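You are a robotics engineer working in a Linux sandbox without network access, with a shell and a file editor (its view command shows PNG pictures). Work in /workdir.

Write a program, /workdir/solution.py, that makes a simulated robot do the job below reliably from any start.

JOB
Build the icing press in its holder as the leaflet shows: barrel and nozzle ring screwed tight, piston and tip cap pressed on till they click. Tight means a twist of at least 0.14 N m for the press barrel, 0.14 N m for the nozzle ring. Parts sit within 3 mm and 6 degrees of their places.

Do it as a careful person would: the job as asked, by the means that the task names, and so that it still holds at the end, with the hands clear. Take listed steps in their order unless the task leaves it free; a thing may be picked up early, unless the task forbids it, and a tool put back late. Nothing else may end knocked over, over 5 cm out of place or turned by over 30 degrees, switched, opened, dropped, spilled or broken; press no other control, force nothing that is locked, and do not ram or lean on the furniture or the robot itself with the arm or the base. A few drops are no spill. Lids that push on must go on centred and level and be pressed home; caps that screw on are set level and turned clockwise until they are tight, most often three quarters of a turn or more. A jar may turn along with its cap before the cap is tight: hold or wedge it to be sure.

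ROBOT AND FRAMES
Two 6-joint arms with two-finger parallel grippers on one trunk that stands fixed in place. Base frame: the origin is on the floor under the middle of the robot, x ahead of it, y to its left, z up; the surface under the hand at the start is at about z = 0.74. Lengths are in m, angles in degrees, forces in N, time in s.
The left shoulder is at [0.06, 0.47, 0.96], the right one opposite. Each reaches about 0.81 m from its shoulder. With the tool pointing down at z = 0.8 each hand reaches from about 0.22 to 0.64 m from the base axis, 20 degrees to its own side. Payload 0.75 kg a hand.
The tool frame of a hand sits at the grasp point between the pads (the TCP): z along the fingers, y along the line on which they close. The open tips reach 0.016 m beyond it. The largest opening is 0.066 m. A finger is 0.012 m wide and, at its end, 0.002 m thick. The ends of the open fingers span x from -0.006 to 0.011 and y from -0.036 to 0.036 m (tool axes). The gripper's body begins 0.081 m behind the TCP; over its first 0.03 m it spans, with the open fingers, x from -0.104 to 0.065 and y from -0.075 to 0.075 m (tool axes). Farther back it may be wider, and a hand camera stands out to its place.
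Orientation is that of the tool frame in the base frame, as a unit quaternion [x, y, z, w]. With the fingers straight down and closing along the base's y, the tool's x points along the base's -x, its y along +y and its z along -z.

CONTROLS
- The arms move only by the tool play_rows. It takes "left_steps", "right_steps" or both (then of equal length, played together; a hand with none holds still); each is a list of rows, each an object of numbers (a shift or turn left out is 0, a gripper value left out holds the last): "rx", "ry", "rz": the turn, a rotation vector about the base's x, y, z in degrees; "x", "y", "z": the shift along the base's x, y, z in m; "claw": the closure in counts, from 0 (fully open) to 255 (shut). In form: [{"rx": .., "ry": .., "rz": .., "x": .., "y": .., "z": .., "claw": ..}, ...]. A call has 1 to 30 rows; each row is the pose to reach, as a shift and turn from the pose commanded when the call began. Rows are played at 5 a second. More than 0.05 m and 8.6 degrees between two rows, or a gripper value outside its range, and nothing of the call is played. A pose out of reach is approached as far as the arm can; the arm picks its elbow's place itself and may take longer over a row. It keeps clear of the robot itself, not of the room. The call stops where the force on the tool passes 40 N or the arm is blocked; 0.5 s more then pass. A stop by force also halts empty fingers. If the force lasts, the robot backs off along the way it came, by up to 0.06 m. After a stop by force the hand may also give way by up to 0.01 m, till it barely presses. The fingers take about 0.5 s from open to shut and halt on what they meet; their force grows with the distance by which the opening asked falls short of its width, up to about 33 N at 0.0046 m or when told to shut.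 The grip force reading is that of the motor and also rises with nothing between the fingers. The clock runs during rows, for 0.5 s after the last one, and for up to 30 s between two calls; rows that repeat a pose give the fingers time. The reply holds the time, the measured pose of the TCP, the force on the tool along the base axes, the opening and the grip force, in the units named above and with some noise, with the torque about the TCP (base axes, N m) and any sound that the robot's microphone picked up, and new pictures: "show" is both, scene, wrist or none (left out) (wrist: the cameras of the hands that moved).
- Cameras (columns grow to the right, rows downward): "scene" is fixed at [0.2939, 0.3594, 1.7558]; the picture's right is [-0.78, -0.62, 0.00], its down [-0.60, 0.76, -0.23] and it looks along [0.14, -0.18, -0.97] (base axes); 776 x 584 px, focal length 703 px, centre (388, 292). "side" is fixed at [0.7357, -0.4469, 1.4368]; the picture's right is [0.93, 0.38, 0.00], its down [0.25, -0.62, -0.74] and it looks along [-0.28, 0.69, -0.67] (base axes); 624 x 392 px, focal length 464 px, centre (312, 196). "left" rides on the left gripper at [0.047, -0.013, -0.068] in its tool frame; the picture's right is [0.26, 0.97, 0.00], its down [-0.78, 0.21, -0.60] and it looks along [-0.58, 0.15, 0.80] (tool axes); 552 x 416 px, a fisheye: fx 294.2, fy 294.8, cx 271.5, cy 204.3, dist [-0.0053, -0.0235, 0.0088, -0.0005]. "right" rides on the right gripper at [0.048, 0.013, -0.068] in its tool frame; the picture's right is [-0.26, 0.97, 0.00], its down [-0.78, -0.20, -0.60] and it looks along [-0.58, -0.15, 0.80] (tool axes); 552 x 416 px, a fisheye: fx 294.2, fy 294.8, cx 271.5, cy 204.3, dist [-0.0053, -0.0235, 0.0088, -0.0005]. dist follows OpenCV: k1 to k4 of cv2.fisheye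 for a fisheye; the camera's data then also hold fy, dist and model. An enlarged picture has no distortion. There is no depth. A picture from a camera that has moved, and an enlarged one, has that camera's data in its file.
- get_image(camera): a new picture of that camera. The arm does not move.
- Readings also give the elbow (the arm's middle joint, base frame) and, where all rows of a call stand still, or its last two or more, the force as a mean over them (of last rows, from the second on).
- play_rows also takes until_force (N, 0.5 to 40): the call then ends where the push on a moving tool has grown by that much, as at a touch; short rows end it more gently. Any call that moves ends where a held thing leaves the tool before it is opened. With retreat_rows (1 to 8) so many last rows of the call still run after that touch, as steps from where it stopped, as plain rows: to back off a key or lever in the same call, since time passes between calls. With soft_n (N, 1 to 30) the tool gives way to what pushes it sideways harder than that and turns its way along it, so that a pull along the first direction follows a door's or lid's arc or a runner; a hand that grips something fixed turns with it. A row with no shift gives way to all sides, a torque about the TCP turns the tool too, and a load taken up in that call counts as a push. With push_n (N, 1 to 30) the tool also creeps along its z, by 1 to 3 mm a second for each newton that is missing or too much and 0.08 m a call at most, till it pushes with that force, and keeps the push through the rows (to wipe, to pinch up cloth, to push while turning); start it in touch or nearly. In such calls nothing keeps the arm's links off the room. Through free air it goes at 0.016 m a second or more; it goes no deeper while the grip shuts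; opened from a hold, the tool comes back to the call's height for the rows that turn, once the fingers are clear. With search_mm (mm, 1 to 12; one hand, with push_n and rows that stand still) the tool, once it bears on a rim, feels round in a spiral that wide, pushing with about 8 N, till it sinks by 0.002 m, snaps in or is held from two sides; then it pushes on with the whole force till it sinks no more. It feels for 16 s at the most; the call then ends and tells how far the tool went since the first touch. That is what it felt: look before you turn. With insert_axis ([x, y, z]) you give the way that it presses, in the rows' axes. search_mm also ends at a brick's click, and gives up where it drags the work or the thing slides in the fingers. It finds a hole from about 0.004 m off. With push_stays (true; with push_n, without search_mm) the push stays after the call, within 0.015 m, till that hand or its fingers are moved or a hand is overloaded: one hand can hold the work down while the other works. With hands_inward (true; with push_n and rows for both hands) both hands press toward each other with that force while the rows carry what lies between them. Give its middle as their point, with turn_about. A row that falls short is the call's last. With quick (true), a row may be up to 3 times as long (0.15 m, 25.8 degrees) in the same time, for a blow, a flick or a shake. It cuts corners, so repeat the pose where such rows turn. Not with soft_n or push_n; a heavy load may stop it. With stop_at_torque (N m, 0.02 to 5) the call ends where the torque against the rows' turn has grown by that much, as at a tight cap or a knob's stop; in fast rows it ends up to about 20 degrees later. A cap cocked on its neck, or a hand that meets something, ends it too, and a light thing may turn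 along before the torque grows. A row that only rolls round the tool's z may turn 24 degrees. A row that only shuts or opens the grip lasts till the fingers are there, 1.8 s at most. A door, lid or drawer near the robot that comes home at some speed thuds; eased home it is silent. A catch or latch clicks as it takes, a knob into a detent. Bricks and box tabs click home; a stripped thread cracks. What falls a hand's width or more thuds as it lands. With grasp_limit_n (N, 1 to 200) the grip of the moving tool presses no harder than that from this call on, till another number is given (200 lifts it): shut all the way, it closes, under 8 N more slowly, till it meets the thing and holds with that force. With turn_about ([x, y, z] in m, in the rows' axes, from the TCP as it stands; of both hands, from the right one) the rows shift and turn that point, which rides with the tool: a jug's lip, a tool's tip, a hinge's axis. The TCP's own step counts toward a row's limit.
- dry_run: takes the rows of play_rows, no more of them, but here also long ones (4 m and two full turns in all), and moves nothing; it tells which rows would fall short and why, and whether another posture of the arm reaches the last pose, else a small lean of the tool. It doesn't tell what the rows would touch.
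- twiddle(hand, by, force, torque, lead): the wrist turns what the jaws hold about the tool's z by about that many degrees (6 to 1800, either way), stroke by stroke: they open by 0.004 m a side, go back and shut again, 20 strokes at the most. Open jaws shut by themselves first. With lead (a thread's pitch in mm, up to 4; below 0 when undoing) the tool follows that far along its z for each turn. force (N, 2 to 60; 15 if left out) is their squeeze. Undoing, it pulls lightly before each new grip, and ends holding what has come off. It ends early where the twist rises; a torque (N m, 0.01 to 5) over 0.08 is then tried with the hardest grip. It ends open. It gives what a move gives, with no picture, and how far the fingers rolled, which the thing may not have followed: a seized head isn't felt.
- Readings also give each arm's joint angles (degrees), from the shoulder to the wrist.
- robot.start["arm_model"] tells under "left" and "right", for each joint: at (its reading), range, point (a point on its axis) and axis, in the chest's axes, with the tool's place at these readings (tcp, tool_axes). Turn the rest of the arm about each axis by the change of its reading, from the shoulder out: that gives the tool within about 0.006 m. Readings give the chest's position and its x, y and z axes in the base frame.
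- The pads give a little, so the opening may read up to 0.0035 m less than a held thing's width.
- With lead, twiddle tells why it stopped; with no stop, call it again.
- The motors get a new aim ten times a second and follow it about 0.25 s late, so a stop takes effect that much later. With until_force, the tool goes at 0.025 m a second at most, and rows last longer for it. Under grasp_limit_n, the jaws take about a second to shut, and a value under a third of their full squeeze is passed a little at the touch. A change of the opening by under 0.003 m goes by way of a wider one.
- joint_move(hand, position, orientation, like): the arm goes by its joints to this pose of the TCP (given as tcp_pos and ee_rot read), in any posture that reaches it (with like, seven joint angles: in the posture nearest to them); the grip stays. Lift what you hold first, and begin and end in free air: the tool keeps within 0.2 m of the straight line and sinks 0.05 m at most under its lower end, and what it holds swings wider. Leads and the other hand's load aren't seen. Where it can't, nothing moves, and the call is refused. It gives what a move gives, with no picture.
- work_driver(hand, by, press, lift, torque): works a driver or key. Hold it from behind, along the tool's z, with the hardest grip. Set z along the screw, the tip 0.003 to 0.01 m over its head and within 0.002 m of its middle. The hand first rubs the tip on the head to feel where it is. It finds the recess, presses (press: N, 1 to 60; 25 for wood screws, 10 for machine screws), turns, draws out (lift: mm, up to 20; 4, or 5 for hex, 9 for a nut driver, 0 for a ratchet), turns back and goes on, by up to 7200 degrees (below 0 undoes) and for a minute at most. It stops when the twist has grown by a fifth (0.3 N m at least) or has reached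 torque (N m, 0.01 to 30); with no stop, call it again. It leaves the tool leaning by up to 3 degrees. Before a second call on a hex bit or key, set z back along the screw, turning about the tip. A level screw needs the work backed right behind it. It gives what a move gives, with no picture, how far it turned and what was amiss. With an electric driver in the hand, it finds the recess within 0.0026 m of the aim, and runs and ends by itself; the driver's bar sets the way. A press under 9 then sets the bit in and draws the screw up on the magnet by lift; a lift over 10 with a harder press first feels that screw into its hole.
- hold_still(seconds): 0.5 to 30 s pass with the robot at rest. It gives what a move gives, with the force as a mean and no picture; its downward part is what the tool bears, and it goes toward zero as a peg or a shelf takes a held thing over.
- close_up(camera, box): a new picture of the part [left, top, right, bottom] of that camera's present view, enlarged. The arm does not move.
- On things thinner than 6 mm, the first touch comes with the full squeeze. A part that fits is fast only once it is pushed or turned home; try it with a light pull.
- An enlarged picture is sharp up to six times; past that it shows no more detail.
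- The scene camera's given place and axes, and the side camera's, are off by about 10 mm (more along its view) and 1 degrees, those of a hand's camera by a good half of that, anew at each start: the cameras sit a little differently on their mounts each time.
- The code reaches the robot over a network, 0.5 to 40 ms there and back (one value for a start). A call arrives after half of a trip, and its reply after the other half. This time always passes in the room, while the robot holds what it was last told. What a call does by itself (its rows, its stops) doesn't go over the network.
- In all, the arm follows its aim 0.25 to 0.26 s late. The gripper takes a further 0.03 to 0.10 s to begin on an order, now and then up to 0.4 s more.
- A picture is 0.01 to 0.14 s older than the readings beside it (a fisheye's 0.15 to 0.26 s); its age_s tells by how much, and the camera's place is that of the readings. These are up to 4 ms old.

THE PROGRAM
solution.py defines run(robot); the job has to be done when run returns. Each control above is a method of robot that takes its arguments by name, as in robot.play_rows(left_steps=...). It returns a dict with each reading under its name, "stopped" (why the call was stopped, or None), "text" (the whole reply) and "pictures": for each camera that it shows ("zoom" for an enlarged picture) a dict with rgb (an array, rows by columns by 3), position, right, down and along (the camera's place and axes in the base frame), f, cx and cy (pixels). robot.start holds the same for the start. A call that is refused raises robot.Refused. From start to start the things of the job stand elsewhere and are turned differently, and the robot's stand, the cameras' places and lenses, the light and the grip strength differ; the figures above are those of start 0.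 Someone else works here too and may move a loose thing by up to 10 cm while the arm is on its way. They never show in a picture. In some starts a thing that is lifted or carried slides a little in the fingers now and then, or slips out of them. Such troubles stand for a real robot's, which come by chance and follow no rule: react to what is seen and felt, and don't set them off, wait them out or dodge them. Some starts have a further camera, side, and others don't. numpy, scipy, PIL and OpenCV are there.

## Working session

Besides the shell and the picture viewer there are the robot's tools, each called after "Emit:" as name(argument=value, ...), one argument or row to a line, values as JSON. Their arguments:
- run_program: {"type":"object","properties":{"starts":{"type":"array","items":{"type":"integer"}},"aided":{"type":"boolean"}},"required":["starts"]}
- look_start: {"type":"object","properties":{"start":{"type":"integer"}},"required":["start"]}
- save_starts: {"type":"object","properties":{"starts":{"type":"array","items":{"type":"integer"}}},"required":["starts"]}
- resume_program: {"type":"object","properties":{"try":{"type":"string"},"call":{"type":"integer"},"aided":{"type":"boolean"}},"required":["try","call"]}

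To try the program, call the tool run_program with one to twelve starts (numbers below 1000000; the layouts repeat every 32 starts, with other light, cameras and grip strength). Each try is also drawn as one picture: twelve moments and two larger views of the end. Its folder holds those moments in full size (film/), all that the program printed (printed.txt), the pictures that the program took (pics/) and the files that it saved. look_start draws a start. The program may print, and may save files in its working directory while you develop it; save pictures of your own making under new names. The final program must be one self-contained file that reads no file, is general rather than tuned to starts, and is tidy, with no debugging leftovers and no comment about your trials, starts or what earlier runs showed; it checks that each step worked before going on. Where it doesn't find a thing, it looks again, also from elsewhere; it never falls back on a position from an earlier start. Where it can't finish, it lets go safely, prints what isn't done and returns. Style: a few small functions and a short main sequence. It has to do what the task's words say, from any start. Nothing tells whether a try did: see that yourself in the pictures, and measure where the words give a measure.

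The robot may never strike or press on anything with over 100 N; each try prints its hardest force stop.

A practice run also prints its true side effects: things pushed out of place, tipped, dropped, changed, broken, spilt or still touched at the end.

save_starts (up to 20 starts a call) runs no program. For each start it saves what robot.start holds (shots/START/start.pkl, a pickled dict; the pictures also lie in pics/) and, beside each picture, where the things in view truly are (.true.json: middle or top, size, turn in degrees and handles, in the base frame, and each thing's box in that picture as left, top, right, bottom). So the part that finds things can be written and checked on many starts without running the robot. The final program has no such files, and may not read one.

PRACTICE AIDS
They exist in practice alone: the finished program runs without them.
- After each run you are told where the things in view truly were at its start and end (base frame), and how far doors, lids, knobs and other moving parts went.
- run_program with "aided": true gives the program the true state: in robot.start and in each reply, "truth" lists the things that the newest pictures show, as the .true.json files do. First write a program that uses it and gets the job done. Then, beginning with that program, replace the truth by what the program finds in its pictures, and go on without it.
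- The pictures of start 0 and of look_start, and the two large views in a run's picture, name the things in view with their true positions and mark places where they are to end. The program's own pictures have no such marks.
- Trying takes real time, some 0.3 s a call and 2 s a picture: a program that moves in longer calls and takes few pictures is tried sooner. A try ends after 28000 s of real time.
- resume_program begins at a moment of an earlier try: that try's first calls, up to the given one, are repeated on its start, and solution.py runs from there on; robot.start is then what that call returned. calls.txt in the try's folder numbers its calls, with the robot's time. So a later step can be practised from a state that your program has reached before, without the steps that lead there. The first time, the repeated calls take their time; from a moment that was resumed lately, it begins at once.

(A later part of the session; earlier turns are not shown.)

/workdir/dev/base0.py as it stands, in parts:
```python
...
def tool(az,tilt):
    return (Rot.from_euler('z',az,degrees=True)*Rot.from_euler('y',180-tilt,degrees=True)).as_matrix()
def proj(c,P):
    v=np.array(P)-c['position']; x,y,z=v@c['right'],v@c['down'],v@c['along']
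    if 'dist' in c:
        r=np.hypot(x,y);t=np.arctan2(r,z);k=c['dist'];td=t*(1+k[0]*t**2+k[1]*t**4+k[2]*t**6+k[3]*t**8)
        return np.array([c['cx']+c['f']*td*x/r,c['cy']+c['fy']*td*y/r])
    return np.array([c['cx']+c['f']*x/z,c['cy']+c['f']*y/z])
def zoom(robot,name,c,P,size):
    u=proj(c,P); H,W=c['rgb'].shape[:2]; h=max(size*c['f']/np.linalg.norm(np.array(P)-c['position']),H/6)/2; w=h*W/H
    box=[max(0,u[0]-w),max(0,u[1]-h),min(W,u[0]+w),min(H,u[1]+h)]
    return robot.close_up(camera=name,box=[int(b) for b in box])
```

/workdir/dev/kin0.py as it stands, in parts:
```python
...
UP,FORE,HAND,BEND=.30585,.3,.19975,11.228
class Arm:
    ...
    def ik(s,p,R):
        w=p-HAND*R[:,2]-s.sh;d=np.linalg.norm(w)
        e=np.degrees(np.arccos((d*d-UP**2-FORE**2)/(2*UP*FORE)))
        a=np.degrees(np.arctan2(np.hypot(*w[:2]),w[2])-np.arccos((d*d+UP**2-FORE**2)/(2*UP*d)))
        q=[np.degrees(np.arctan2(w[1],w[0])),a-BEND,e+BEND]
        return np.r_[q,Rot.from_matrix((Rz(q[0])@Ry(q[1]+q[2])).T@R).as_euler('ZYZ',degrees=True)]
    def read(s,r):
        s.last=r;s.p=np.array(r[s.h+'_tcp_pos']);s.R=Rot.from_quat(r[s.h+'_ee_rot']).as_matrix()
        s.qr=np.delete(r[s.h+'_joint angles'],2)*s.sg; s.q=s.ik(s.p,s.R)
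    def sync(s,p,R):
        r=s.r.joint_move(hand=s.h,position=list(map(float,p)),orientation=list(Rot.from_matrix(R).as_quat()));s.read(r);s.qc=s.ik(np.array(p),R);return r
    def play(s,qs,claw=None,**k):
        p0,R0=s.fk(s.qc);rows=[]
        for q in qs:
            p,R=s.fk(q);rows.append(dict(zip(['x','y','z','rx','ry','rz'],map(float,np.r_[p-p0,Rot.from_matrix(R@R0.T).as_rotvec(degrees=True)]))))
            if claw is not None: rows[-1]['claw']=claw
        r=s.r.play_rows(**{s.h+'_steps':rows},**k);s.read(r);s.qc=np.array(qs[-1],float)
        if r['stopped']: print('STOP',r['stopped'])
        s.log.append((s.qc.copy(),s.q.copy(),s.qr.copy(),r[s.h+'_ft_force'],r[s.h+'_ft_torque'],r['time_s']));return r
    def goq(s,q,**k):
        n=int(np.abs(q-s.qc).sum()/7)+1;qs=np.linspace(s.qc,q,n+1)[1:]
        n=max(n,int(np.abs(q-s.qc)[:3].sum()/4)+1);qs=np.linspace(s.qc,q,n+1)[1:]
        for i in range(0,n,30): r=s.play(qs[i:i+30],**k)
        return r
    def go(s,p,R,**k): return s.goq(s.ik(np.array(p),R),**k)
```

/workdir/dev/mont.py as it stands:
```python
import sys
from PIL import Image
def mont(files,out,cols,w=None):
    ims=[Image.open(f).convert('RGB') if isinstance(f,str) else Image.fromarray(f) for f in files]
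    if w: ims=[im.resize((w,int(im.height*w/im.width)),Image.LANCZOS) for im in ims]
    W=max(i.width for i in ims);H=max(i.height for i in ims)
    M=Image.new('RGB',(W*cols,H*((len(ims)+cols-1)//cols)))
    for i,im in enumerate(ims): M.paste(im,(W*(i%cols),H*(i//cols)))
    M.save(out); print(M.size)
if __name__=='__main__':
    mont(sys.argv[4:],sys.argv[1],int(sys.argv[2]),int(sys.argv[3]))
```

```bash
cd /workdir; python3 - <<'E'
import pickle,sys;sys.path.insert(0,'dev')
from mont import mont
th,out=pickle.load(open('runs/007_start10/views.pkl','rb'))
mont([p['rgb'] for c,n,p in out if c=='left' and n],'view/a.png',3,500)
E
```

```text
(1500, 1500)
```

View /workdir/view/a.png

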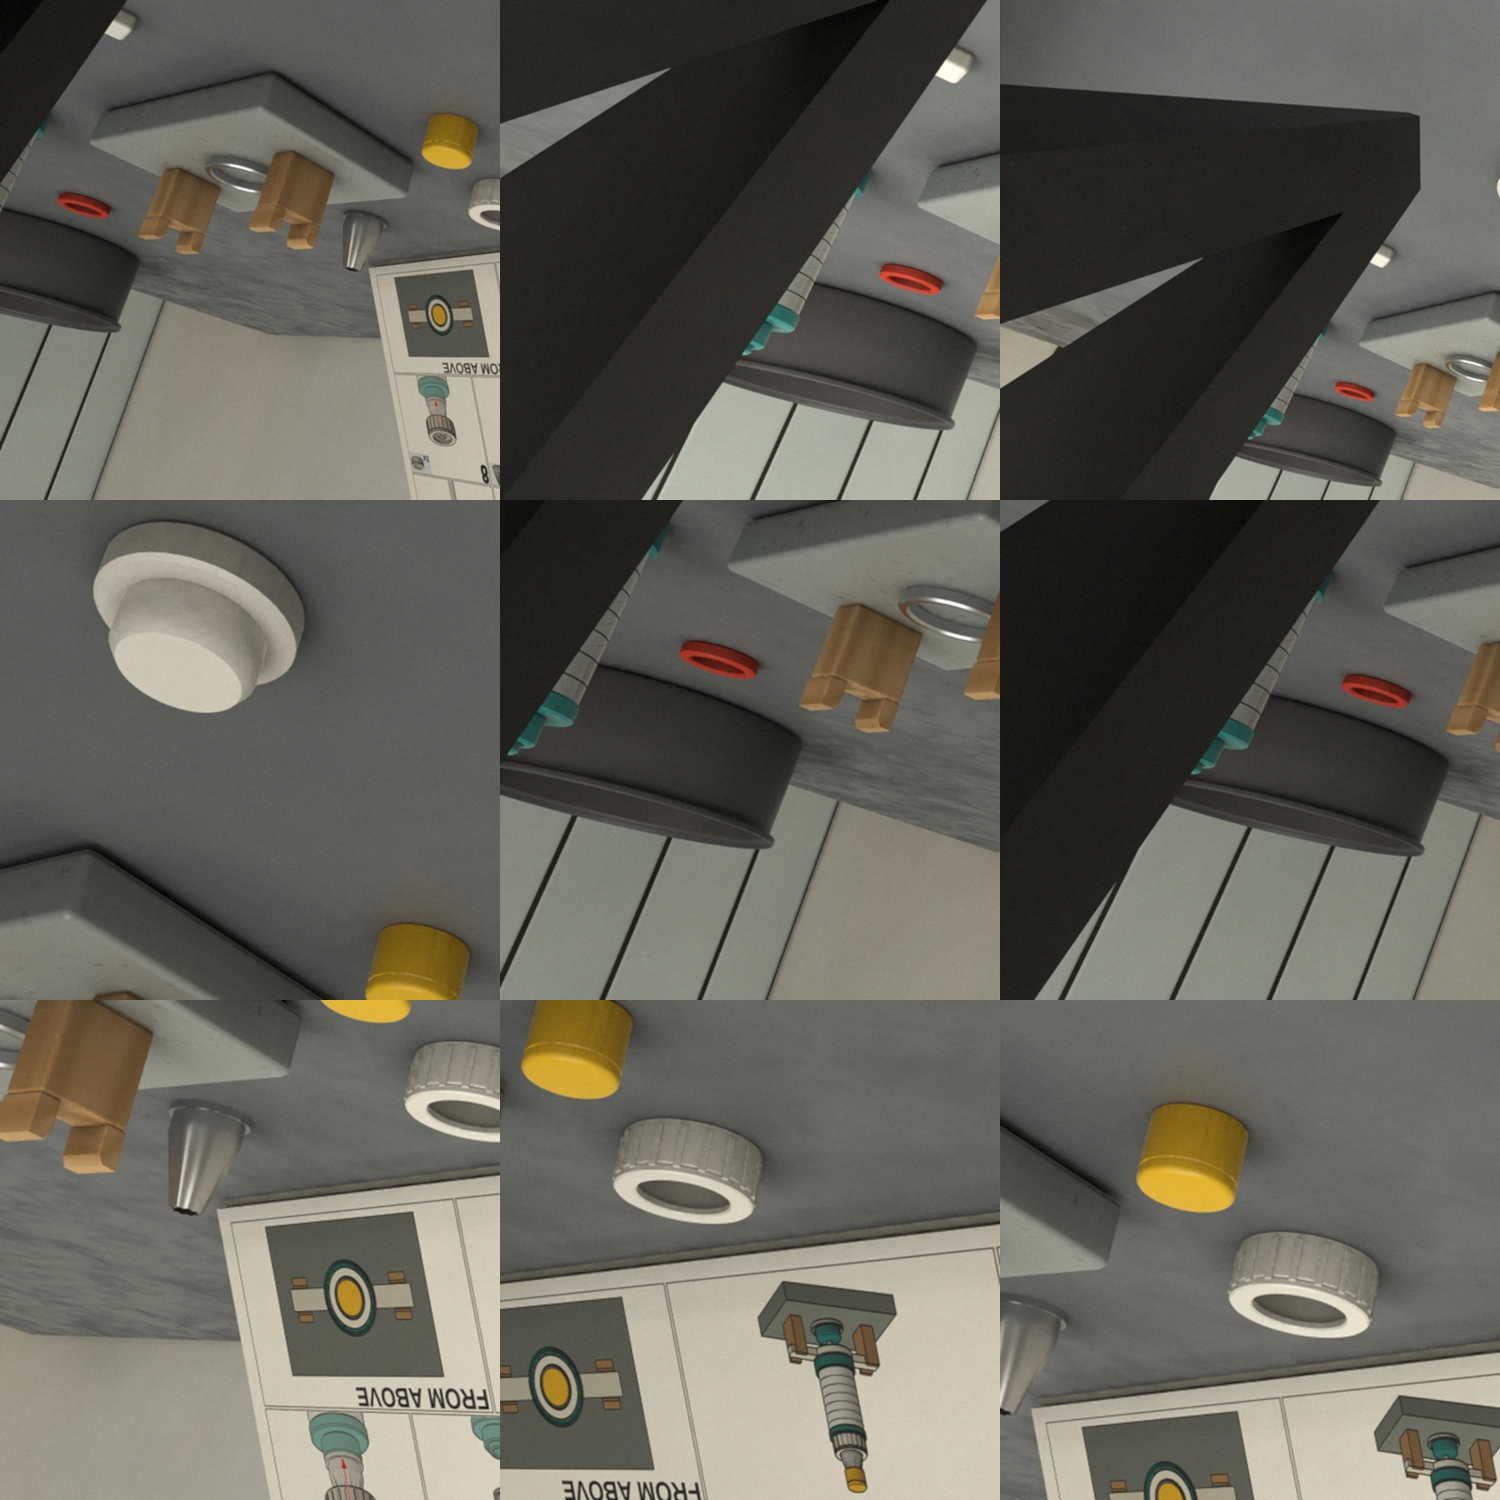

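```bash
cd /workdir; mkdir -p src; cat > src/a_geometry.py <<'E'
import itertools

import cv2
import numpy as np
from numpy.linalg import inv, norm
from scipy.spatial import ConvexHull
from scipy.spatial.transform import Rotation

MM, DEG = 1e-3, np.pi / 180
TABLE = 0.74


# ---------------------------------------------------------------- poses and solids

def pose(place=(0, 0, 0), turn=(0, 0, 0)):
    """4x4 pose from a place and a rotation vector."""
    T = np.eye(4)
    T[:3, :3], T[:3, 3] = cv2.Rodrigues(np.array(turn, float))[0], place
    return T


def twist(T):
    """Place and rotation vector of a pose."""
    return np.r_[T[:3, 3], Rotation.from_matrix(T[:3, :3]).as_rotvec()]


def up(height):
    return pose((0, 0, height))


def yawed(angle):
    return pose(turn=(0, 0, angle))


def pitched(angle):
    return pose(turn=(0, angle, 0))


def apply(T, points):
    return np.asarray(points, float) @ T[:3, :3].T + T[:3, 3]


def unit(v):
    return v / (norm(v, axis=-1, keepdims=True) + 1e-12)


def dot(a, b):
    return (a * b).sum(-1)


def wrap(angle, period=2 * np.pi):
    return (angle + period / 2) % period - period / 2


def round_axis(radius, height, angles):
    return np.stack(np.broadcast_arrays(radius * np.cos(angles), radius * np.sin(angles), height), -1)


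class Solid:
    """Samples along a solid's edges: corner, tangent, the two faces' normals, fillet (below 0: a groove)."""

    def __init__(self, edges):
        columns = zip(*(np.broadcast_arrays(*edge) for edge in edges))
        self.corner, self.tangent, self.first, self.second, fillet = map(np.vstack, columns)
        self.fillet, self.groove = np.maximum(fillet[:, :1], 0), fillet[:, 0] < 0

    def contour(self, eye):
        """Rows of point, tangent, a point just outside, blur (0 on the outline) and whether it faces the eye."""
        ray, middle = self.corner - eye, self.first + self.second
        facing = (dot(self.first, ray) < 0).astype(int) + (dot(self.second, ray) < 0)
        across = unit(np.cross(self.tangent, ray))
        side = np.where(dot(across, middle) < 0, -1, 1)[:, None]
        outward = np.where((facing == 1)[:, None], side * across, unit(middle))
        point = self.corner + self.fillet * (outward - middle / (1 + dot(self.first, self.second))[:, None])
        blur = (facing == 2) * (0.15 * MM + 0.25 * self.fillet[:, 0])
        return np.c_[point, side * self.tangent, self.corner + 0.25 * MM * outward, blur, facing > self.groove]


class Lathe(Solid):
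    """A solid of revolution. The profile (radius, height, fillet in mm) runs up the outside, then inward."""

    def __init__(self, *profile):
        profile = np.array(profile, float) * MM
        self.knots = profile[:, :2]
        self.steps = np.diff(self.knots, axis=0)
        self.normals = unit(self.steps[:, ::-1] * [1, -1])
        edges = []
        for (r, z, fillet), a, b in zip(profile[1:], self.normals, self.normals[1:]):
            phi = np.linspace(0, 2 * np.pi, 16 if r < 9 * MM else 48, endpoint=False)
            edges.append((round_axis(r, z, phi), round_axis(1, 0, phi + np.pi / 2), round_axis(*a, phi),
                          round_axis(*b, phi), fillet if a[0] * b[1] > a[1] * b[0] else -1))
        super().__init__(edges)
        self.wall = np.array([[*(knot + share * step), *normal]
                              for knot, step, normal in zip(self.knots, self.steps, self.normals) if normal[0] > 0.8
                              for share in np.linspace(0, 1, 2 + int(norm(step) / (2.3 * MM)))[1:-1]])

    def contour(self, eye):
        r, z, nr, nz = np.tile(self.wall, (2, 1)).T
        side = np.repeat([1, -1], len(self.wall))
        cosine = (nr * r + nz * (z - eye[2])) / (nr * norm(eye[:2]) + 1e-9)
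        phi = np.arctan2(eye[1], eye[0]) + side * np.arccos(cosine.clip(-1, 1))
        point = round_axis(r, z, phi)
        limb = np.c_[point, -side[:, None] * round_axis(-nz, nr, phi), point + 0.25 * MM * round_axis(nr, nz, phi),
                     0 * r, abs(cosine) < 1]
        return np.vstack([super().contour(eye), limb])

    def hides(self, points, eye):
        """Whether the line from each point to the eye crosses the surface."""
        p, d = points[:, None], (eye - points)[:, None]
        (r, z), (dr, dz) = self.knots[:-1].T, self.steps.T + 1e-7
        base, slope = r * dz + dr * (p[..., 2] - z), dr * d[..., 2]
        a = dz ** 2 * dot(d[..., :2], d[..., :2]) - slope ** 2
        b = dz ** 2 * dot(p[..., :2], d[..., :2]) - base * slope
        c = dz ** 2 * dot(p[..., :2], p[..., :2]) - base ** 2
        with np.errstate(all="ignore"):
            t = (-b + np.multiply.outer([1, -1], np.sqrt(b * b - a * c))) / a
            share = (p[..., 2] + t * d[..., 2] - z) / dz
        return ((t > 0) & (t < 1) & (share > 0) & (share < 1)).any((0, 2))


class Block(Solid):
    """A convex solid from its corners (mm)."""

    def __init__(self, corners, fillet=0.0):
        hull = ConvexHull(np.array(list(corners), float) * MM)
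        self.planes, edges = hull.equations, []
        for (i, k), j in np.ndenumerate(hull.neighbors):
            first, second = self.planes[[i, j], :3]
            if i < j and first @ second < 0.985:
                a, b = hull.points[np.delete(hull.simplices[i], k)]
                count = 2 + int(1.9 * np.sqrt(norm(b - a) / MM) - 2.5)
                edges.append((np.linspace(a, b, max(count, 2))[1:-1], unit(b - a), first, second, fillet * MM))
        super().__init__(edges)

    def hides(self, points, eye):
        height = points @ self.planes[:, :3].T + self.planes[:, 3]
        rate = (eye - points) @ self.planes[:, :3].T + 1e-12
        t = -height / rate
        return np.where(rate < 0, t, 0).max(1).clip(0) < np.where(rate > 0, t, 1).min(1).clip(None, 1)


def box(xs, ys, zs, fillet=0.0):
    return Block(itertools.product(xs, ys, zs), fillet)


class Frame:
    """A pose that rides on a parent frame, with the solids that stand in it."""

    def __init__(self, local, parent=None, solids=(), name=""):
        self.local, self.parent, self.solids, self.name = local, parent, solids, name

    @property
    def T(self):
        return self.parent.T @ self.local if self.parent else self.local

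    def put(self, T, parent=None):
        self.local, self.parent = inv(parent.T) @ T if parent else T, parent

    def rides_on(self, other):
        return self is other or bool(self.parent and self.parent.rides_on(other))
E
cat > src/c_vision.py <<'E'


# ---------------------------------------------------------------- pictures and edge fitting

class View:
    """A picture together with the frame of the camera that took it."""

    def __init__(self, picture, camera):
        self.camera, self.rgb = camera, picture["rgb"]
        self.lab = cv2.cvtColor(self.rgb.astype(np.float32) / 255, cv2.COLOR_RGB2Lab)
        self.focal = np.array([picture["f"], picture.get("fy", picture["f"])])
        self.centre = np.array([picture["cx"], picture["cy"]]) - 0.5
        self.fisheye = picture["dist"] if picture.get("model") == "fisheye" else None
        self.size = np.array(self.lab.shape[1::-1])

    def project(self, points):
        p = apply(inv(self.camera.T), points)
        if self.fisheye is None:
            return self.centre + self.focal * p[..., :2] / np.maximum(p[..., 2:], 1e-4)
        angle = np.arctan2(norm(p[..., :2], axis=-1, keepdims=True), p[..., 2:])
        bend = np.polyval([*self.fisheye[::-1], 1], np.minimum(angle, 1.5) ** 2)
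        return self.centre + self.focal * unit(p[..., :2]) * angle * bend

    def ray(self, pixel):
        """Direction in the room of a pixel."""
        flat = (np.asarray(pixel) - self.centre) / self.focal
        if self.fisheye is not None:
            angle = norm(flat)
            for _ in range(5):
                angle = norm(flat) / np.polyval([*self.fisheye[::-1], 1], angle ** 2)
            flat = unit(flat) * np.tan(angle)
        return self.camera.T[:3, :3] @ unit(np.r_[flat, 1])

    def on_level(self, pixel, height):
        eye, ray = self.camera.T[:3, 3], self.ray(pixel)
        return eye + ray * (height - eye[2]) / min(ray[2], -0.02)

    def shows(self, pixels):
        inside = ((pixels > 3) & (pixels < self.size - 4)).all(-1)
        return inside if self.fisheye is None else inside & (norm((pixels - self.centre) / self.focal, axis=-1) < 1)

    def scale(self, points):
        """Pixels per metre at these points."""
        return self.focal[0] / norm(points - self.camera.T[:3, 3], axis=-1)


def hidden(points, eye, bodies):
    mask = np.zeros(len(points), bool)
    for body in bodies:
        back = inv(body.T)
        for solid in body.solids:
            mask |= solid.hides(apply(back, points), apply(back, eye))
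    return mask


class Trace:
    """The edges of one body that a view should show, and the picture's edges found near them."""

    def __init__(self, view, body, others=()):
        self.view, self.body = view, body
        eye = view.camera.T[:3, 3]
        rows = np.vstack([solid.contour(apply(inv(body.T), eye)) for solid in body.solids])
        keep = np.flatnonzero((rows[:, 10] > 0) & view.shows(view.project(apply(body.T, rows[:, :3]))))
        self.keep = keep[~hidden(apply(body.T, rows[keep, 6:9]), eye, {body, *others})]
        self.points, self.tangents, self.blur = rows[self.keep, :3], rows[self.keep, 3:6], rows[self.keep, 9]
        self.pixels = self.now()
        along = unit(view.project(apply(body.T, self.points + 0.1 * MM * self.tangents)) - self.pixels)
        self.normals = along[:, ::-1] * [1, -1]
        self.scale = view.scale(apply(body.T, self.points))

    def now(self):
        return self.view.project(apply(self.body.T, self.points))

    def measure(self, reach):
        """Finds the picture's edges within reach (m) across each sample: their offsets (px) and clearness."""
        scale = np.median(self.scale)
        step = max(reach * scale / 12, 0.6)
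        smooth = cv2.GaussianBlur(self.view.lab, (0, 0), max(0.6 * step, 0.7))
        across = self.pixels[:, None] + (step * np.arange(-14, 15))[:, None] * self.normals[:, None]
        along = (self.normals[:, ::-1] * [1, -1])[:, None] * max(0.25 * MM * scale, 0.7)
        strip = np.mean([cv2.remap(smooth, (across + k * along).astype(np.float32), None, cv2.INTER_LINEAR,
                                   borderMode=cv2.BORDER_REPLICATE) for k in range(-2, 3)], 0)
        slope = norm(strip[:, 2:] - strip[:, :-2], axis=-1) / min(step, 1)
        before, peak, after = slope[:, :-2], slope[:, 1:-1], slope[:, 2:]
        is_edge = (peak > before) & (peak >= after) & (peak > 0.7)
        self.offsets = step * (np.arange(-12, 13) + is_edge * (after - before) / (4 * peak - 2 * (before + after) + 1e-9))
        self.clearness = is_edge * peak ** 2 / (peak ** 2 + 4) * np.sqrt(peak / (peak.max(1, keepdims=True) + 1e-9))
        return self

    def misfit(self, slack):
        """For each sample, the way (m) to the likeliest edge, and how far that edge is believed."""
        moved = dot(self.now() - self.pixels, self.normals)
        gaps = (self.offsets - moved[:, None]) / self.scale[:, None]
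        belief = self.clearness * np.exp(-0.5 * (gaps / self.spread(slack)[:, None]) ** 2)
        best = np.arange(len(gaps)), belief.argmax(1)
        return gaps[best], belief[best] / (belief[best] + 0.15)

    def spread(self, slack):
        return np.sqrt(slack ** 2 + self.blur ** 2 + (0.6 / self.scale) ** 2)

    def slopes(self, frames):
        """How the samples move across their edges (m) with a small twist of each frame."""
        points = apply(self.body.T, self.points)
        pixels = self.view.project(points)
        pull = np.stack([dot(self.view.project(points + 1e-5 * axis) - pixels, self.normals)
                         for axis in np.eye(3)], 1) / (1e-5 * self.scale[:, None])
        columns = []
        for frame in frames:
            sign, T = self.body.rides_on(frame) - self.view.camera.rides_on(frame), frame.T
            columns += [sign * pull @ T[:3, :3], sign * np.cross(points - T[:3, 3], pull) @ T[:3, :3]]
        return np.hstack(columns)


def doubt(place, turn):
    """Standard deviations of a pose, from mm and degrees (one value or one for each axis)."""
    return np.r_[np.ones(3) * place * MM, np.ones(3) * turn * DEG] + 1e-7


def fit(views, bodies, doubts, others=(), reaches=(3, 1.2)):
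    """Moves the frames in doubts till the bodies' edges match the views. Gives each body's share of edges seen."""
    frames, before = list(doubts), [frame.local for frame in doubts]
    stiffness = np.concatenate([doubts[frame] ** -2 for frame in frames])
    for reach in np.array(reaches) * MM:
        traces = [Trace(view, body, [*bodies, *others]) for view in views for body in bodies]
        traces = [trace.measure(reach) for trace in traces if len(trace.points) > 3]
        for slack in reach * np.array([0.5, 0.35, 0.25, 0.18, 0.14, 0.14]):
            drift = np.concatenate([twist(inv(old) @ frame.local) for old, frame in zip(before, frames)])
            normal, pull = np.diag(stiffness), -stiffness * drift
            for trace in traces:
                gaps, belief = trace.misfit(slack)
                slopes, weight = trace.slopes(frames), 0.3 * belief / trace.spread(slack) ** 2
                normal += slopes.T @ (slopes * weight[:, None])
                pull += slopes.T @ (weight * gaps)
            for frame, step in zip(frames, np.linalg.solve(normal, pull).reshape(-1, 6)):
                frame.local = frame.local @ pose(step[:3], step[3:])
    seen = {body: np.concatenate([[0] * 8] + [trace.misfit(0.2 * MM)[1] for trace in traces if trace.body is body])
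            for body in bodies}
    return {body: (belief > 0.5).mean() for body, belief in seen.items()}


class EdgeMap:
    """A view's edges at a coarse grain (px), sorted by direction, for sliding outlines over."""

    def __init__(self, view, grain):
        self.grain = max(grain, 1)
        small = cv2.resize(cv2.GaussianBlur(view.lab, (0, 0), 0.6 * self.grain), None,
                           fx=1 / self.grain, fy=1 / self.grain, interpolation=cv2.INTER_LINEAR)
        gx, gy = cv2.Sobel(small, -1, 1, 0) / 4, cv2.Sobel(small, -1, 0, 1) / 4
        across = np.array([norm(gx * np.cos(a) + gy * np.sin(a), axis=-1) for a in np.arange(12) * 15 * DEG])
        strongest = across.max(0)
        level = 2 + 1.5 * cv2.GaussianBlur(strongest, (0, 0), 3)
        self.maps = ((across - 1.5 * np.roll(across, 6, 0)).clip(0) / (strongest + level)).astype(np.float32)

    def slide(self, traces, reach):
        """The best score of the traces' outline within reach (px), and the shift (px) that gives it."""
        cells = np.rint((np.vstack([t.pixels for t in traces]) + 0.5) / self.grain - 0.5).astype(int)
        normals = np.vstack([t.normals for t in traces])
        turns = np.rint(np.arctan2(normals[:, 1], normals[:, 0]) / (15 * DEG)).astype(int) % 12
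        n, (_, height, width) = int(reach / self.grain) + 1, self.maps.shape
        total = np.zeros((2 * n + 1, 2 * n + 1), np.float32)
        for (x, y), turn in zip(cells.tolist(), turns.tolist()):
            x0, y0, x1, y1 = max(x - n, 0), max(y - n, 0), min(x + n + 1, width), min(y + n + 1, height)
            total[y0 - y + n:y1 - y + n, x0 - x + n:x1 - x + n] += self.maps[turn, y0:y1, x0:x1]
        _, score, _, best = cv2.minMaxLoc(total)
        return score / (len(cells) + 10), (np.array(best) - n) * self.grain


def slide_body(view, body, starts, reach, grain):
    """Puts the body where, at the same height and within reach (m) of one of the poses, it matches best."""
    scale = view.scale(starts[0][:3, 3])
    edges, results = EdgeMap(view, grain * scale), []
    for start in starts:
        body.put(start)
        trace = Trace(view, body)
        if len(trace.points):
            score, shift = edges.slide([trace], reach * scale)
            middle = apply(start, trace.points.mean(0))
            results.append((score, pose(view.on_level(view.project(middle) + shift, middle[2]) - middle) @ start))
    score, best = max(results, key=lambda result: result[0], default=(0, starts[0]))
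    body.put(best)
    return score


def slide_camera(view, carrier, bodies, others, reach, grain, rolls=(0,)):
    """Turns the frame that carries the camera, by up to reach (rad), till the bodies match best."""
    start, eye, middle = carrier.T, view.camera.T[:3, 3], np.mean([body.T[:3, 3] for body in bodies], 0)
    edges, results = EdgeMap(view, grain * view.scale(middle)), []
    for roll in rolls:
        carrier.put(pose(eye, roll * unit(middle - eye)) @ pose(-eye) @ start)
        score, shift = edges.slide([Trace(view, body, [*bodies, *others]) for body in bodies], reach * view.focal[0])
        turn = np.cross(view.ray(view.project(middle) + shift), unit(middle - eye))
        results.append((score, pose(eye, turn) @ pose(-eye) @ carrier.T))
    score, best = max(results, key=lambda result: result[0])
    carrier.put(best)
    return score


def camera_pose(picture):
    T = pose(picture["position"])
    T[:3, :3] = Rotation.from_matrix(np.c_[picture["right"], picture["down"], picture["along"]]).as_matrix()
    return T
E
cat > dev/dbg.py <<'E'
import glob,pickle,json,sys,time
sys.path.insert(0,'/workdir/dev')
from mont import mont
def load(*names):
    return '\n'.join(open(f).read() for f in sorted(glob.glob('/workdir/src/*.py')) if not names or f.split('/')[-1][0] in names)
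NAMES={'press holder':'holder','plunger':'plunger','winged press head':'head','piston':'piston','piston seal':'seal','press barrel':'barrel','star nozzle':'nozzle','nozzle ring':'ring','tip cap':'cap'}
DRAW='''
np.set_printoptions(precision=2,suppress=True,linewidth=200)
def mmdeg(T): return twist(T)/np.r_[[MM]*3,[DEG]*3]
def draw(view,bodies,others=(),crop=None,size=500,gain=1.0):
    tr=[Trace(view,b,[*bodies,*others]) for b in bodies]; tr=[t.measure(1.2*MM) for t in tr if len(t.points)>3]
    o,k=np.zeros(2),size/view.size.max()
    px=[t.pixels for t in tr if crop and t.body in crop]
    if px:
        px=np.vstack(px); w=np.ptp(px,axis=0).max()*1.15+10; o=(px.min(0)+px.max(0))/2-w/2; k=size/w
    im=cv2.warpAffine(view.rgb,np.array([[k,0,-k*o[0]],[0,k,-k*o[1]]]),(size,size),flags=cv2.INTER_CUBIC)
    im=np.ascontiguousarray((im*gain).clip(0,255).astype(np.uint8))
    for t in tr:
        g,b=t.misfit(.2*MM)
        for u,ok in zip(t.pixels,b>.5): cv2.circle(im,tuple(np.rint((u-o)*k*16).astype(int).tolist()),14,(0,255,0) if ok else (255,0,255),-1,cv2.LINE_AA,4)
    return im
def true_pose(t): return pose([*t['centre'][:2],t['foot_top_z'][0]],(0,0,t['yaw']*DEG))
'''
E
cat > dev/dims.py <<'E'
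D=dict(
 slab=[80,55,20,2.5], post=[43,57,15.5,56,1.5], prong=[43,57,9,15.5,56,68,11,1], seat=[[21,20,0],[21,25,1],[18,25,1],[18,20,0]],
 plunger=[[0,0,0],[17,0,2],[17,16,2],[4,16,0],[4,95,0],[3,98,0],[0,98,0]],
 head=[[4.5,0,0],[27,0,.5],[27,10,.5],[20.5,10,0],[20.5,18.5,0],[19,20,0],[5.7,20,0],[4.5,18.5,0],[4.5,0,0]], wing=[64,8,0,8,1.5],
 piston=[[0,0,0],[19.5,0,.3],[19.5,7,.3],[14,7,0],[14,16,0],[12,20,0],[0,20,0]],
 seal=[[14.7,4,0],[14.7,0,1],[20.5,0,1],[20.5,8,1],[14.7,8,1],[14.7,4,0]],
 barrel=[[0,0,0],[27,0,1],[27,14,1],[24.5,14,0],[24.5,82,0],[25.5,82,0],[25.5,92,1],[17,92,0],[17,102,1],[12.5,102,0],[12.5,106,1],[9.5,106,.5],[9.5,90,0],[0,90,0]],
 nozzle=[[0,0,0],[16,0,.3],[16,2,.3],[14,2,0],[14,8,0],[6.5,40,0],[0,40,0]],
 ring=[[18,0,0],[21.7,0,1],[21.7,18,1.5],[14.5,18,.7],[14.5,15,.3],[18,15,0],[18,0,0]],
 cap=[[0,0,0],[13,0,.7],[13,20,2],[0,20,0]])
def build(D):
    S={n:[Lathe(*D[n])] for n in 'plunger head piston seal barrel nozzle ring cap'.split()}
    x,y,z0,z1,f=D['wing']; S['head'].append(box((-x,x),(-y,y),(z0,z1),f))
    x,y,zs,f=D['slab']; H=[box((-x,x),(-y,y),(0,zs),f),Lathe(*D['seat'])]
    for s in (1,-1):
        a,b,y,z,f=D['post']; H.append(box((s*a,s*b),(-y,y),(zs,z),f))
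        a,b,y0,y1,z0,z1,y2,f=D['prong']
        for t in (1,-1): H.append(Block([(s*x,t*y,z) for x in (a,b) for y,z in[(y0,z0),(y1,z0),(y1,z1),(y2,z1)]],f))
    S['holder']=H
    return S
E
cat > dev/m1.py <<'E'
from dbg import *
exec(load('a','c')+DRAW); exec(open('dev/dims.py').read())
th,out=pickle.load(open('runs/007_start10/views.pkl','rb'))
S=build(D)
B={NAMES[n]:Frame(true_pose(t),None,S[NAMES[n]],NAMES[n]) for n,t in th.items() if n in NAMES}
cams={c:Frame(camera_pose(p)) for c,n,p in out if n is None}
V={(c,NAMES.get(n)):View(p,cams[c]) for c,n,p in out}
bs=list(B.values())
for c in cams:
    t=time.time();T0=cams[c].T
    s=slide_camera(V[c,None],cams[c],bs,[],8*DEG,3*MM,np.arange(-6,7,1.5)*DEG)
    r=fit([V[c,None]],bs,{cams[c]:doubt(15,3)},reaches=(12,6,3))
    r=fit([v for (k,n),v in V.items() if k==c and n],bs,{cams[c]:doubt(15,3)},reaches=(4,2))
    print(c,round(s,2),mmdeg(inv(T0)@cams[c].T),{b.name:round(float(x),2) for b,x in r.items()},time.time()-t)
r=fit([v for (k,n),v in V.items() if n],bs,{**{c:doubt(15,3) for c in cams.values()},**{b:doubt((.3,.3,0),(0,0,.3)) for b in bs}})
print({b.name:round(float(x),2) for b,x in r.items()})
pickle.dump(({c:f.T for c,f in cams.items()},{n:b.T for n,b in B.items()}),open('dev/m1.pkl','wb'))
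mont([draw(V[c,n],bs,crop=[B[n]],size=500) for c,n in [('right','holder'),('right','plunger'),('right','head'),('left','piston'),('side','seal'),('side','barrel'),('left','nozzle'),('left','ring'),('left','cap')]],'view/a.png',3)
E
python3 dev/m1.py
```

```text
scene 0.29 [-1.7  -3.18  3.99  0.05  0.2   0.48] {'holder': 0.66, 'plunger': 0.9, 'head': 0.94, 'seal': 0.76, 'nozzle': 0.72, 'piston': 0.91, 'barrel': 0.82, 'ring': 0.85, 'cap': 0.96} 1.3708748817443848
side 0.25 [-3.67  4.8  -6.5   0.57  0.64  0.47] {'holder': 0.68, 'plunger': 0.92, 'head': 0.9, 'seal': 0.72, 'nozzle': 0.72, 'piston': 0.72, 'barrel': 0.7, 'ring': 0.76, 'cap': 0.95} 1.189772129058838
left 0.12 [ 6.85 10.42 12.02 -1.69  1.36 -2.67] {'holder': 0.54, 'plunger': 0.16, 'head': 0.2, 'seal': 0.62, 'nozzle': 0.68, 'piston': 0.68, 'barrel': 0.39, 'ring': 0.92, 'cap': 0.97} 1.3664672374725342
right 0.15 [-3.71  2.89  2.86 -0.47 -0.98  3.03] {'holder': 0.47, 'plunger': 0.38, 'head': 0.63, 'seal': 0.78, 'nozzle': 0.71, 'piston': 0.11, 'barrel': 0.69, 'ring': 0.86, 'cap': 0.89} 1.4109890460968018
{'holder': 0.58, 'plunger': 0.58, 'head': 0.69, 'seal': 0.78, 'nozzle': 0.74, 'piston': 0.49, 'barrel': 0.63, 'ring': 0.84, 'cap': 0.96}
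(1500, 1500)
```

View /workdir/view/a.png

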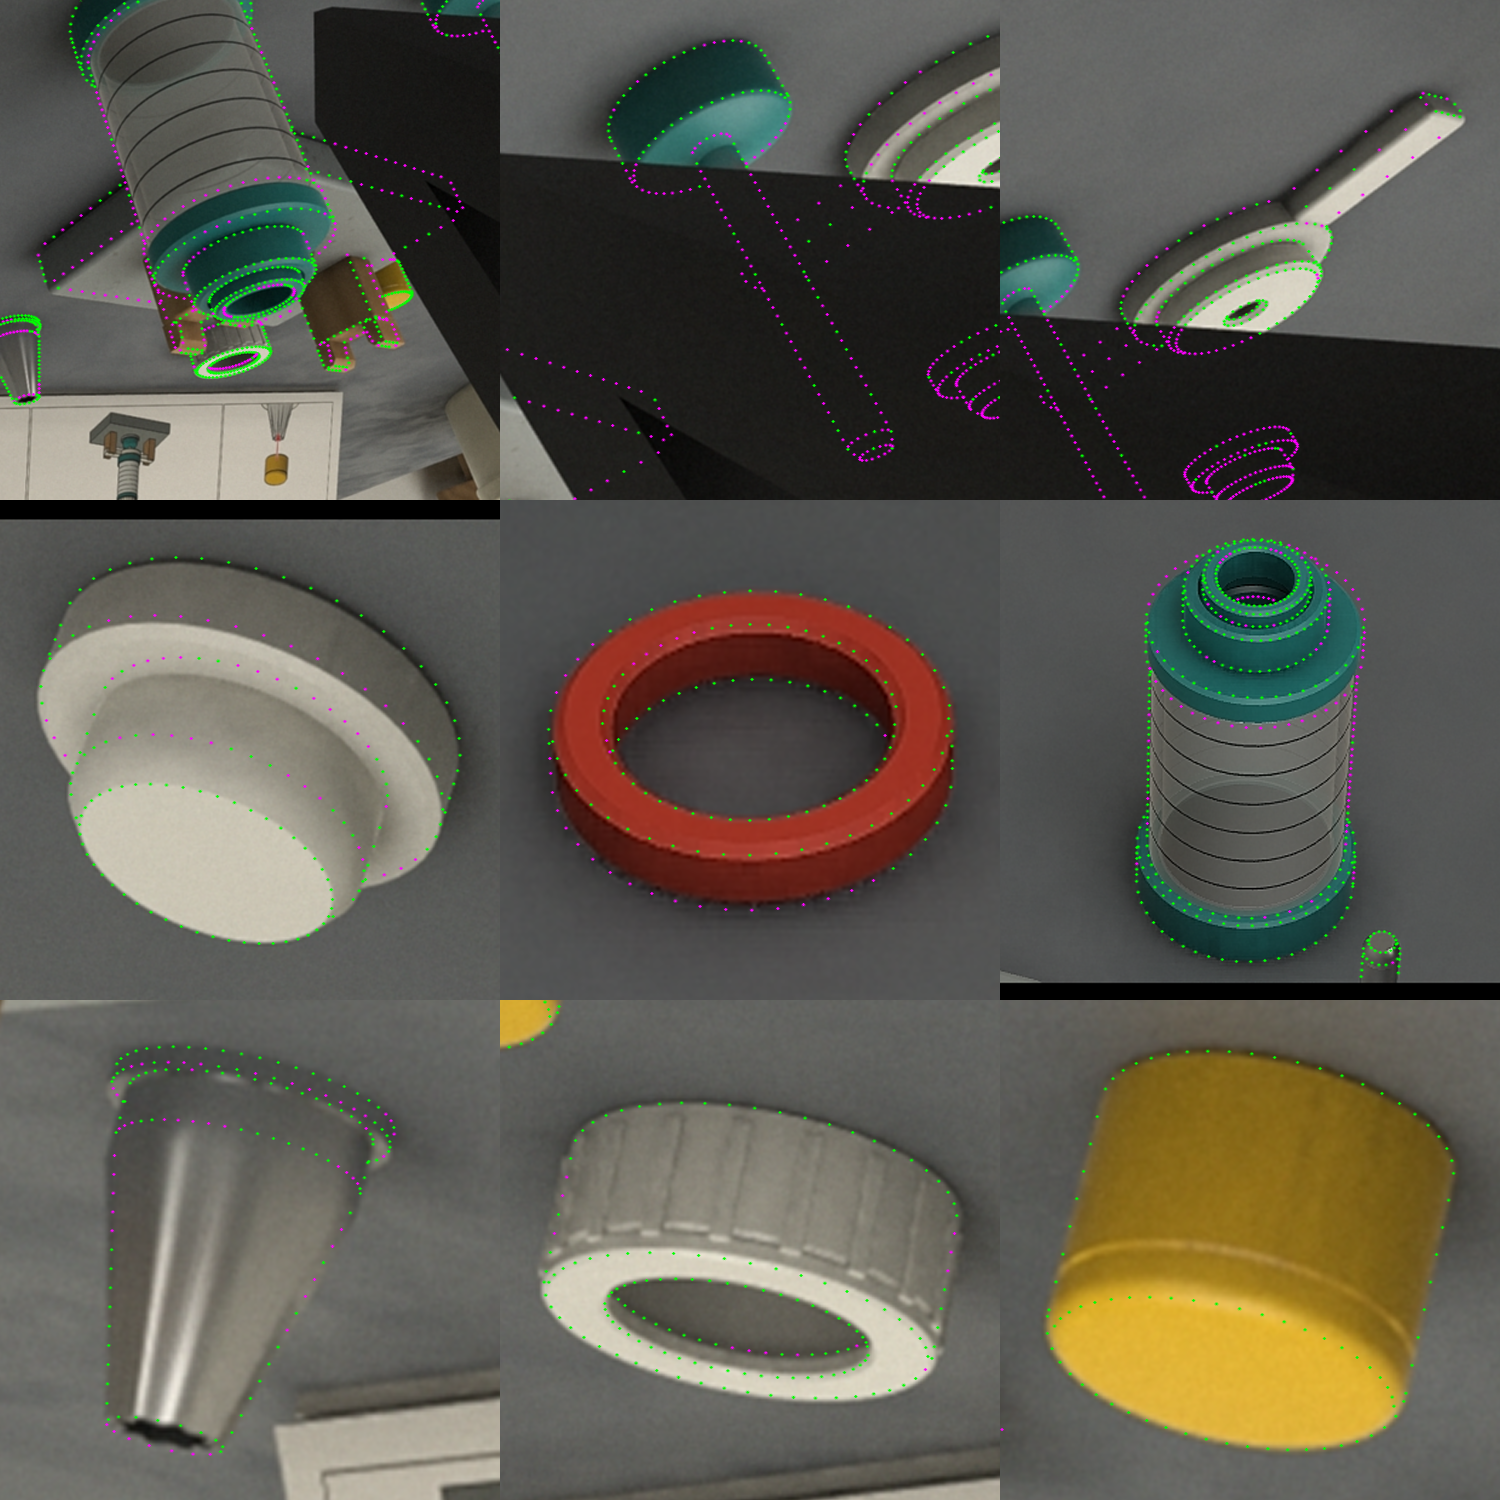

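```bash
cd /workdir
cat dev/base0.py dev/kin0.py - > solution.py <<'E'
def run(robot):
    a=Arm(robot,'left');b=Arm(robot,'right')
    b.sync([.28,-.42,1.0],tool(10,0))
    a.sync([.28,.5,1.0],tool(0,0))
    th={t['name']:t for t in robot.get_image(camera='scene')['truth']}
    out=[]
    names=['press holder','plunger','winged press head','piston','piston seal','press barrel','star nozzle','nozzle ring','tip cap']
    def shot(cam,ns,arm=None,k=1.25):
        c=robot.get_image(camera=cam)['pictures'][cam]; Z={}
        for n in ns:
            u=proj(c,th[n]['centre'])
            if arm and not (190<u[0]<360 and 30<u[1]<380 or 80<u[0]<470 and 30<u[1]<130): continue
            Z[n]=zoom(robot,cam,c,th[n]['centre'],k*max(th[n]['size'])+(0.03 if arm else 0))['pictures']['zoom']
        out.append(dict(cam=cam,wide=c,zooms=Z,read={k:v for k,v in arm.last.items() if k!='pictures'} if arm else None,qc=arm.qc.copy() if arm else None))
    shot('scene',names);shot('side',names)
    H=np.array(th['press holder']['centre']);rng=np.random.default_rng(1)
    for arm in (a,b):
        home=arm.qc.copy()
        az0=np.degrees(np.arctan2(*(H-arm.sh)[[1,0]]));n=0
        while n<22:
            t=rng.uniform(-10,40);az=az0+rng.uniform(-1,1)*(100 if t<10 else 40);d=rng.uniform(.12,.24)
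            p=H-d*tool(az,t+25)[:,2];p[2]=max(p[2],.885)
            q=arm.ik(p,tool(az,t)) if np.linalg.norm(p-HAND*tool(az,t)[:,2]-arm.sh)<.595 else None
            if q is None or p[0]>.53 or q[4]<15: continue
            if n==0: arm.go(p+[0,0,.08],tool(az,t))
            else: arm.goq((arm.qc+q)/2-[0,6,0,0,0,0])
            arm.goq(q);shot(arm.h,names if n%3==0 else names[:1],arm);n+=1
            if n==1:
                for cl in (60,120,180,255,0):
                    arm.play([arm.qc],claw=cl);shot(arm.h,[],arm)
            if n==2:
                for j in range(6):
                    for sg in (1,-1):
                        arm.play([q+sg*2.5*np.eye(6)[j]]*2+[q]);shot(arm.h,names[:1],arm)
        arm.goq((arm.qc+home)/2-[0,8,0,0,0,0]);arm.goq(home)
    pickle.dump((th,out),open('views.pkl','wb'))
E
python3 - <<'E'
import cv2,numpy as np,sys;sys.path.insert(0,'dev')
from mont import mont
o=[]
for f in ['091_left','077_zoom']:
    im=cv2.imread(f'runs/004_start10/pics/{f}.png')[:,:,::-1];im=(255*(im/255)**.5).astype(np.uint8)
    im=cv2.resize(im,None,fx=1.6,fy=1.6,interpolation=cv2.INTER_CUBIC)
    for x in range(0,560,50):
        cv2.putText(im,str(x),(int(x*1.6),12),0,.4,(255,0,0));cv2.putText(im,str(x),(0,int(x*1.6)),0,.4,(255,0,0))
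        for y in range(0,560,50): cv2.drawMarker(im,(int(x*1.6),int(y*1.6)),(255,0,0),0,5)
    o.append(im)
mont(o,'view/a.png',2)
E
cat runs/004_start10/pics/077_zoom.json
```

```text
(1766, 883)
{"position": [0.4052, -0.1831, 1.0342], "right": [-0.9636, 0.1469, 0.2237], "down": [0.2331, 0.0494, 0.9712], "along": [0.1316, 0.9879, -0.0819], "f": 780.4, "cx": 220.2, "cy": 320.3, "age_s": 0.209}
```

Emit:
run_program(
  starts=[10,19,31],
  aided=true,
)

```text
start 10: the program ran to its end; ended at 350 s after 346 calls; force stops 0; side effects: none; picture: runs/008_start10/film.png
truly, at the start (base frame, m): press holder middle [0.472, 0.002, 0.774], turned -92.0 degrees; plunger middle [0.329, -0.047, 0.789], turned 118.0 degrees; winged press head middle [0.303, 0.035, 0.75], turned 12.0 degrees; piston seal middle [0.515, -0.299, 0.744], turned 78.0 degrees; star nozzle middle [0.599, -0.039, 0.76], turned 162.0 degrees; piston middle [0.363, 0.194, 0.75], turned 96.0 degrees; press barrel middle [0.383, -0.14, 0.793], turned 101.0 degrees; nozzle ring middle [0.583, 0.108, 0.749], turned -11.0 degrees; tip cap middle [0.498, 0.135, 0.75], turned -9.0 degrees
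truly, at the end (base frame, m): press holder middle [0.472, 0.002, 0.774], turned -92.0 degrees; plunger middle [0.329, -0.047, 0.789], turned 118.0 degrees; winged press head middle [0.303, 0.035, 0.75], turned 12.0 degrees; piston seal middle [0.515, -0.299, 0.744], turned 78.0 degrees; star nozzle middle [0.599, -0.039, 0.76], turned 162.0 degrees; piston middle [0.363, 0.194, 0.75], turned 96.0 degrees; press barrel middle [0.383, -0.14, 0.793], turned 101.0 degrees; nozzle ring middle [0.583, 0.108, 0.749], turned -11.0 degrees; tip cap middle [0.498, 0.135, 0.75], turned -9.0 degrees; lid middle [0.58, 0.51, 0.828], turned -90.0 degrees; biscuit tin middle [0.58, 0.51, 0.782], turned -90.0 degrees; cake tin middle [0.57, -0.51, 0.777], turned -90.0 degrees

start 19: the program ran to its end; ended at 345 s after 332 calls; force stops 0; side effects: none; picture: runs/008_start19/film.png
truly, at the start (base frame, m): press holder middle [0.47, 0.0, 0.774], turned -90.0 degrees; plunger middle [0.405, 0.286, 0.789], turned 180.0 degrees; winged press head middle [0.497, -0.318, 0.75], turned -140.0 degrees; piston seal middle [0.358, -0.142, 0.744], turned -115.0 degrees; star nozzle middle [0.436, -0.17, 0.76], turned -5.0 degrees; piston middle [0.506, 0.18, 0.75], turned 158.0 degrees; press barrel middle [0.334, -0.016, 0.793], turned -38.0 degrees; nozzle ring middle [0.323, 0.121, 0.749], turned -51.0 degrees; tip cap middle [0.527, -0.131, 0.75], turned 78.0 degrees; cake tin middle [0.57, -0.51, 0.777], turned -90.0 degrees
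truly, at the end (base frame, m): press holder middle [0.47, 0.0, 0.774], turned -90.0 degrees; plunger middle [0.405, 0.286, 0.789], turned 180.0 degrees; winged press head middle [0.497, -0.318, 0.75], turned -140.0 degrees; piston seal middle [0.358, -0.142, 0.744], turned -115.0 degrees; star nozzle middle [0.436, -0.17, 0.76], turned -5.0 degrees; piston middle [0.506, 0.18, 0.75], turned 158.0 degrees; press barrel middle [0.334, -0.016, 0.793], turned -38.0 degrees; nozzle ring middle [0.323, 0.121, 0.749], turned -51.0 degrees; tip cap middle [0.527, -0.131, 0.75], turned 78.0 degrees; lid middle [0.58, 0.51, 0.828], turned -90.0 degrees; cake tin middle [0.57, -0.51, 0.777], turned -90.0 degrees; biscuit tin middle [0.58, 0.51, 0.782], turned -90.0 degrees

start 31: the program ran to its end; ended at 350 s after 343 calls; force stops 0; side effects: none; picture: runs/008_start31/film.png
truly, at the start (base frame, m): press holder middle [0.503, 0.081, 0.774], turned -89.0 degrees; plunger middle [0.468, 0.219, 0.789], turned 29.0 degrees; winged press head middle [0.335, 0.108, 0.75], turned -133.0 degrees; piston seal middle [0.602, 0.103, 0.744], turned 162.0 degrees; star nozzle middle [0.378, 0.005, 0.76], turned -123.0 degrees; piston middle [0.574, 0.249, 0.75], turned 18.0 degrees; press barrel middle [0.311, -0.072, 0.793], turned 118.0 degrees; nozzle ring middle [0.333, 0.325, 0.749], turned 152.0 degrees; tip cap middle [0.59, -0.155, 0.75], turned 127.0 degrees
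truly, at the end (base frame, m): press holder middle [0.503, 0.081, 0.774], turned -89.0 degrees; plunger middle [0.468, 0.219, 0.789], turned 29.0 degrees; winged press head middle [0.335, 0.108, 0.75], turned -133.0 degrees; piston seal middle [0.602, 0.103, 0.744], turned 162.0 degrees; star nozzle middle [0.378, 0.005, 0.76], turned -123.0 degrees; piston middle [0.574, 0.249, 0.75], turned 18.0 degrees; press barrel middle [0.311, -0.072, 0.793], turned 118.0 degrees; nozzle ring middle [0.333, 0.325, 0.749], turned 152.0 degrees; tip cap middle [0.59, -0.155, 0.75], turned 127.0 degrees; lid middle [0.58, 0.56, 0.828], turned -90.0 degrees; cake tin middle [0.57, -0.46, 0.777], turned -90.0 degrees; biscuit tin middle [0.58, 0.56, 0.782], turned -90.0 degrees
```

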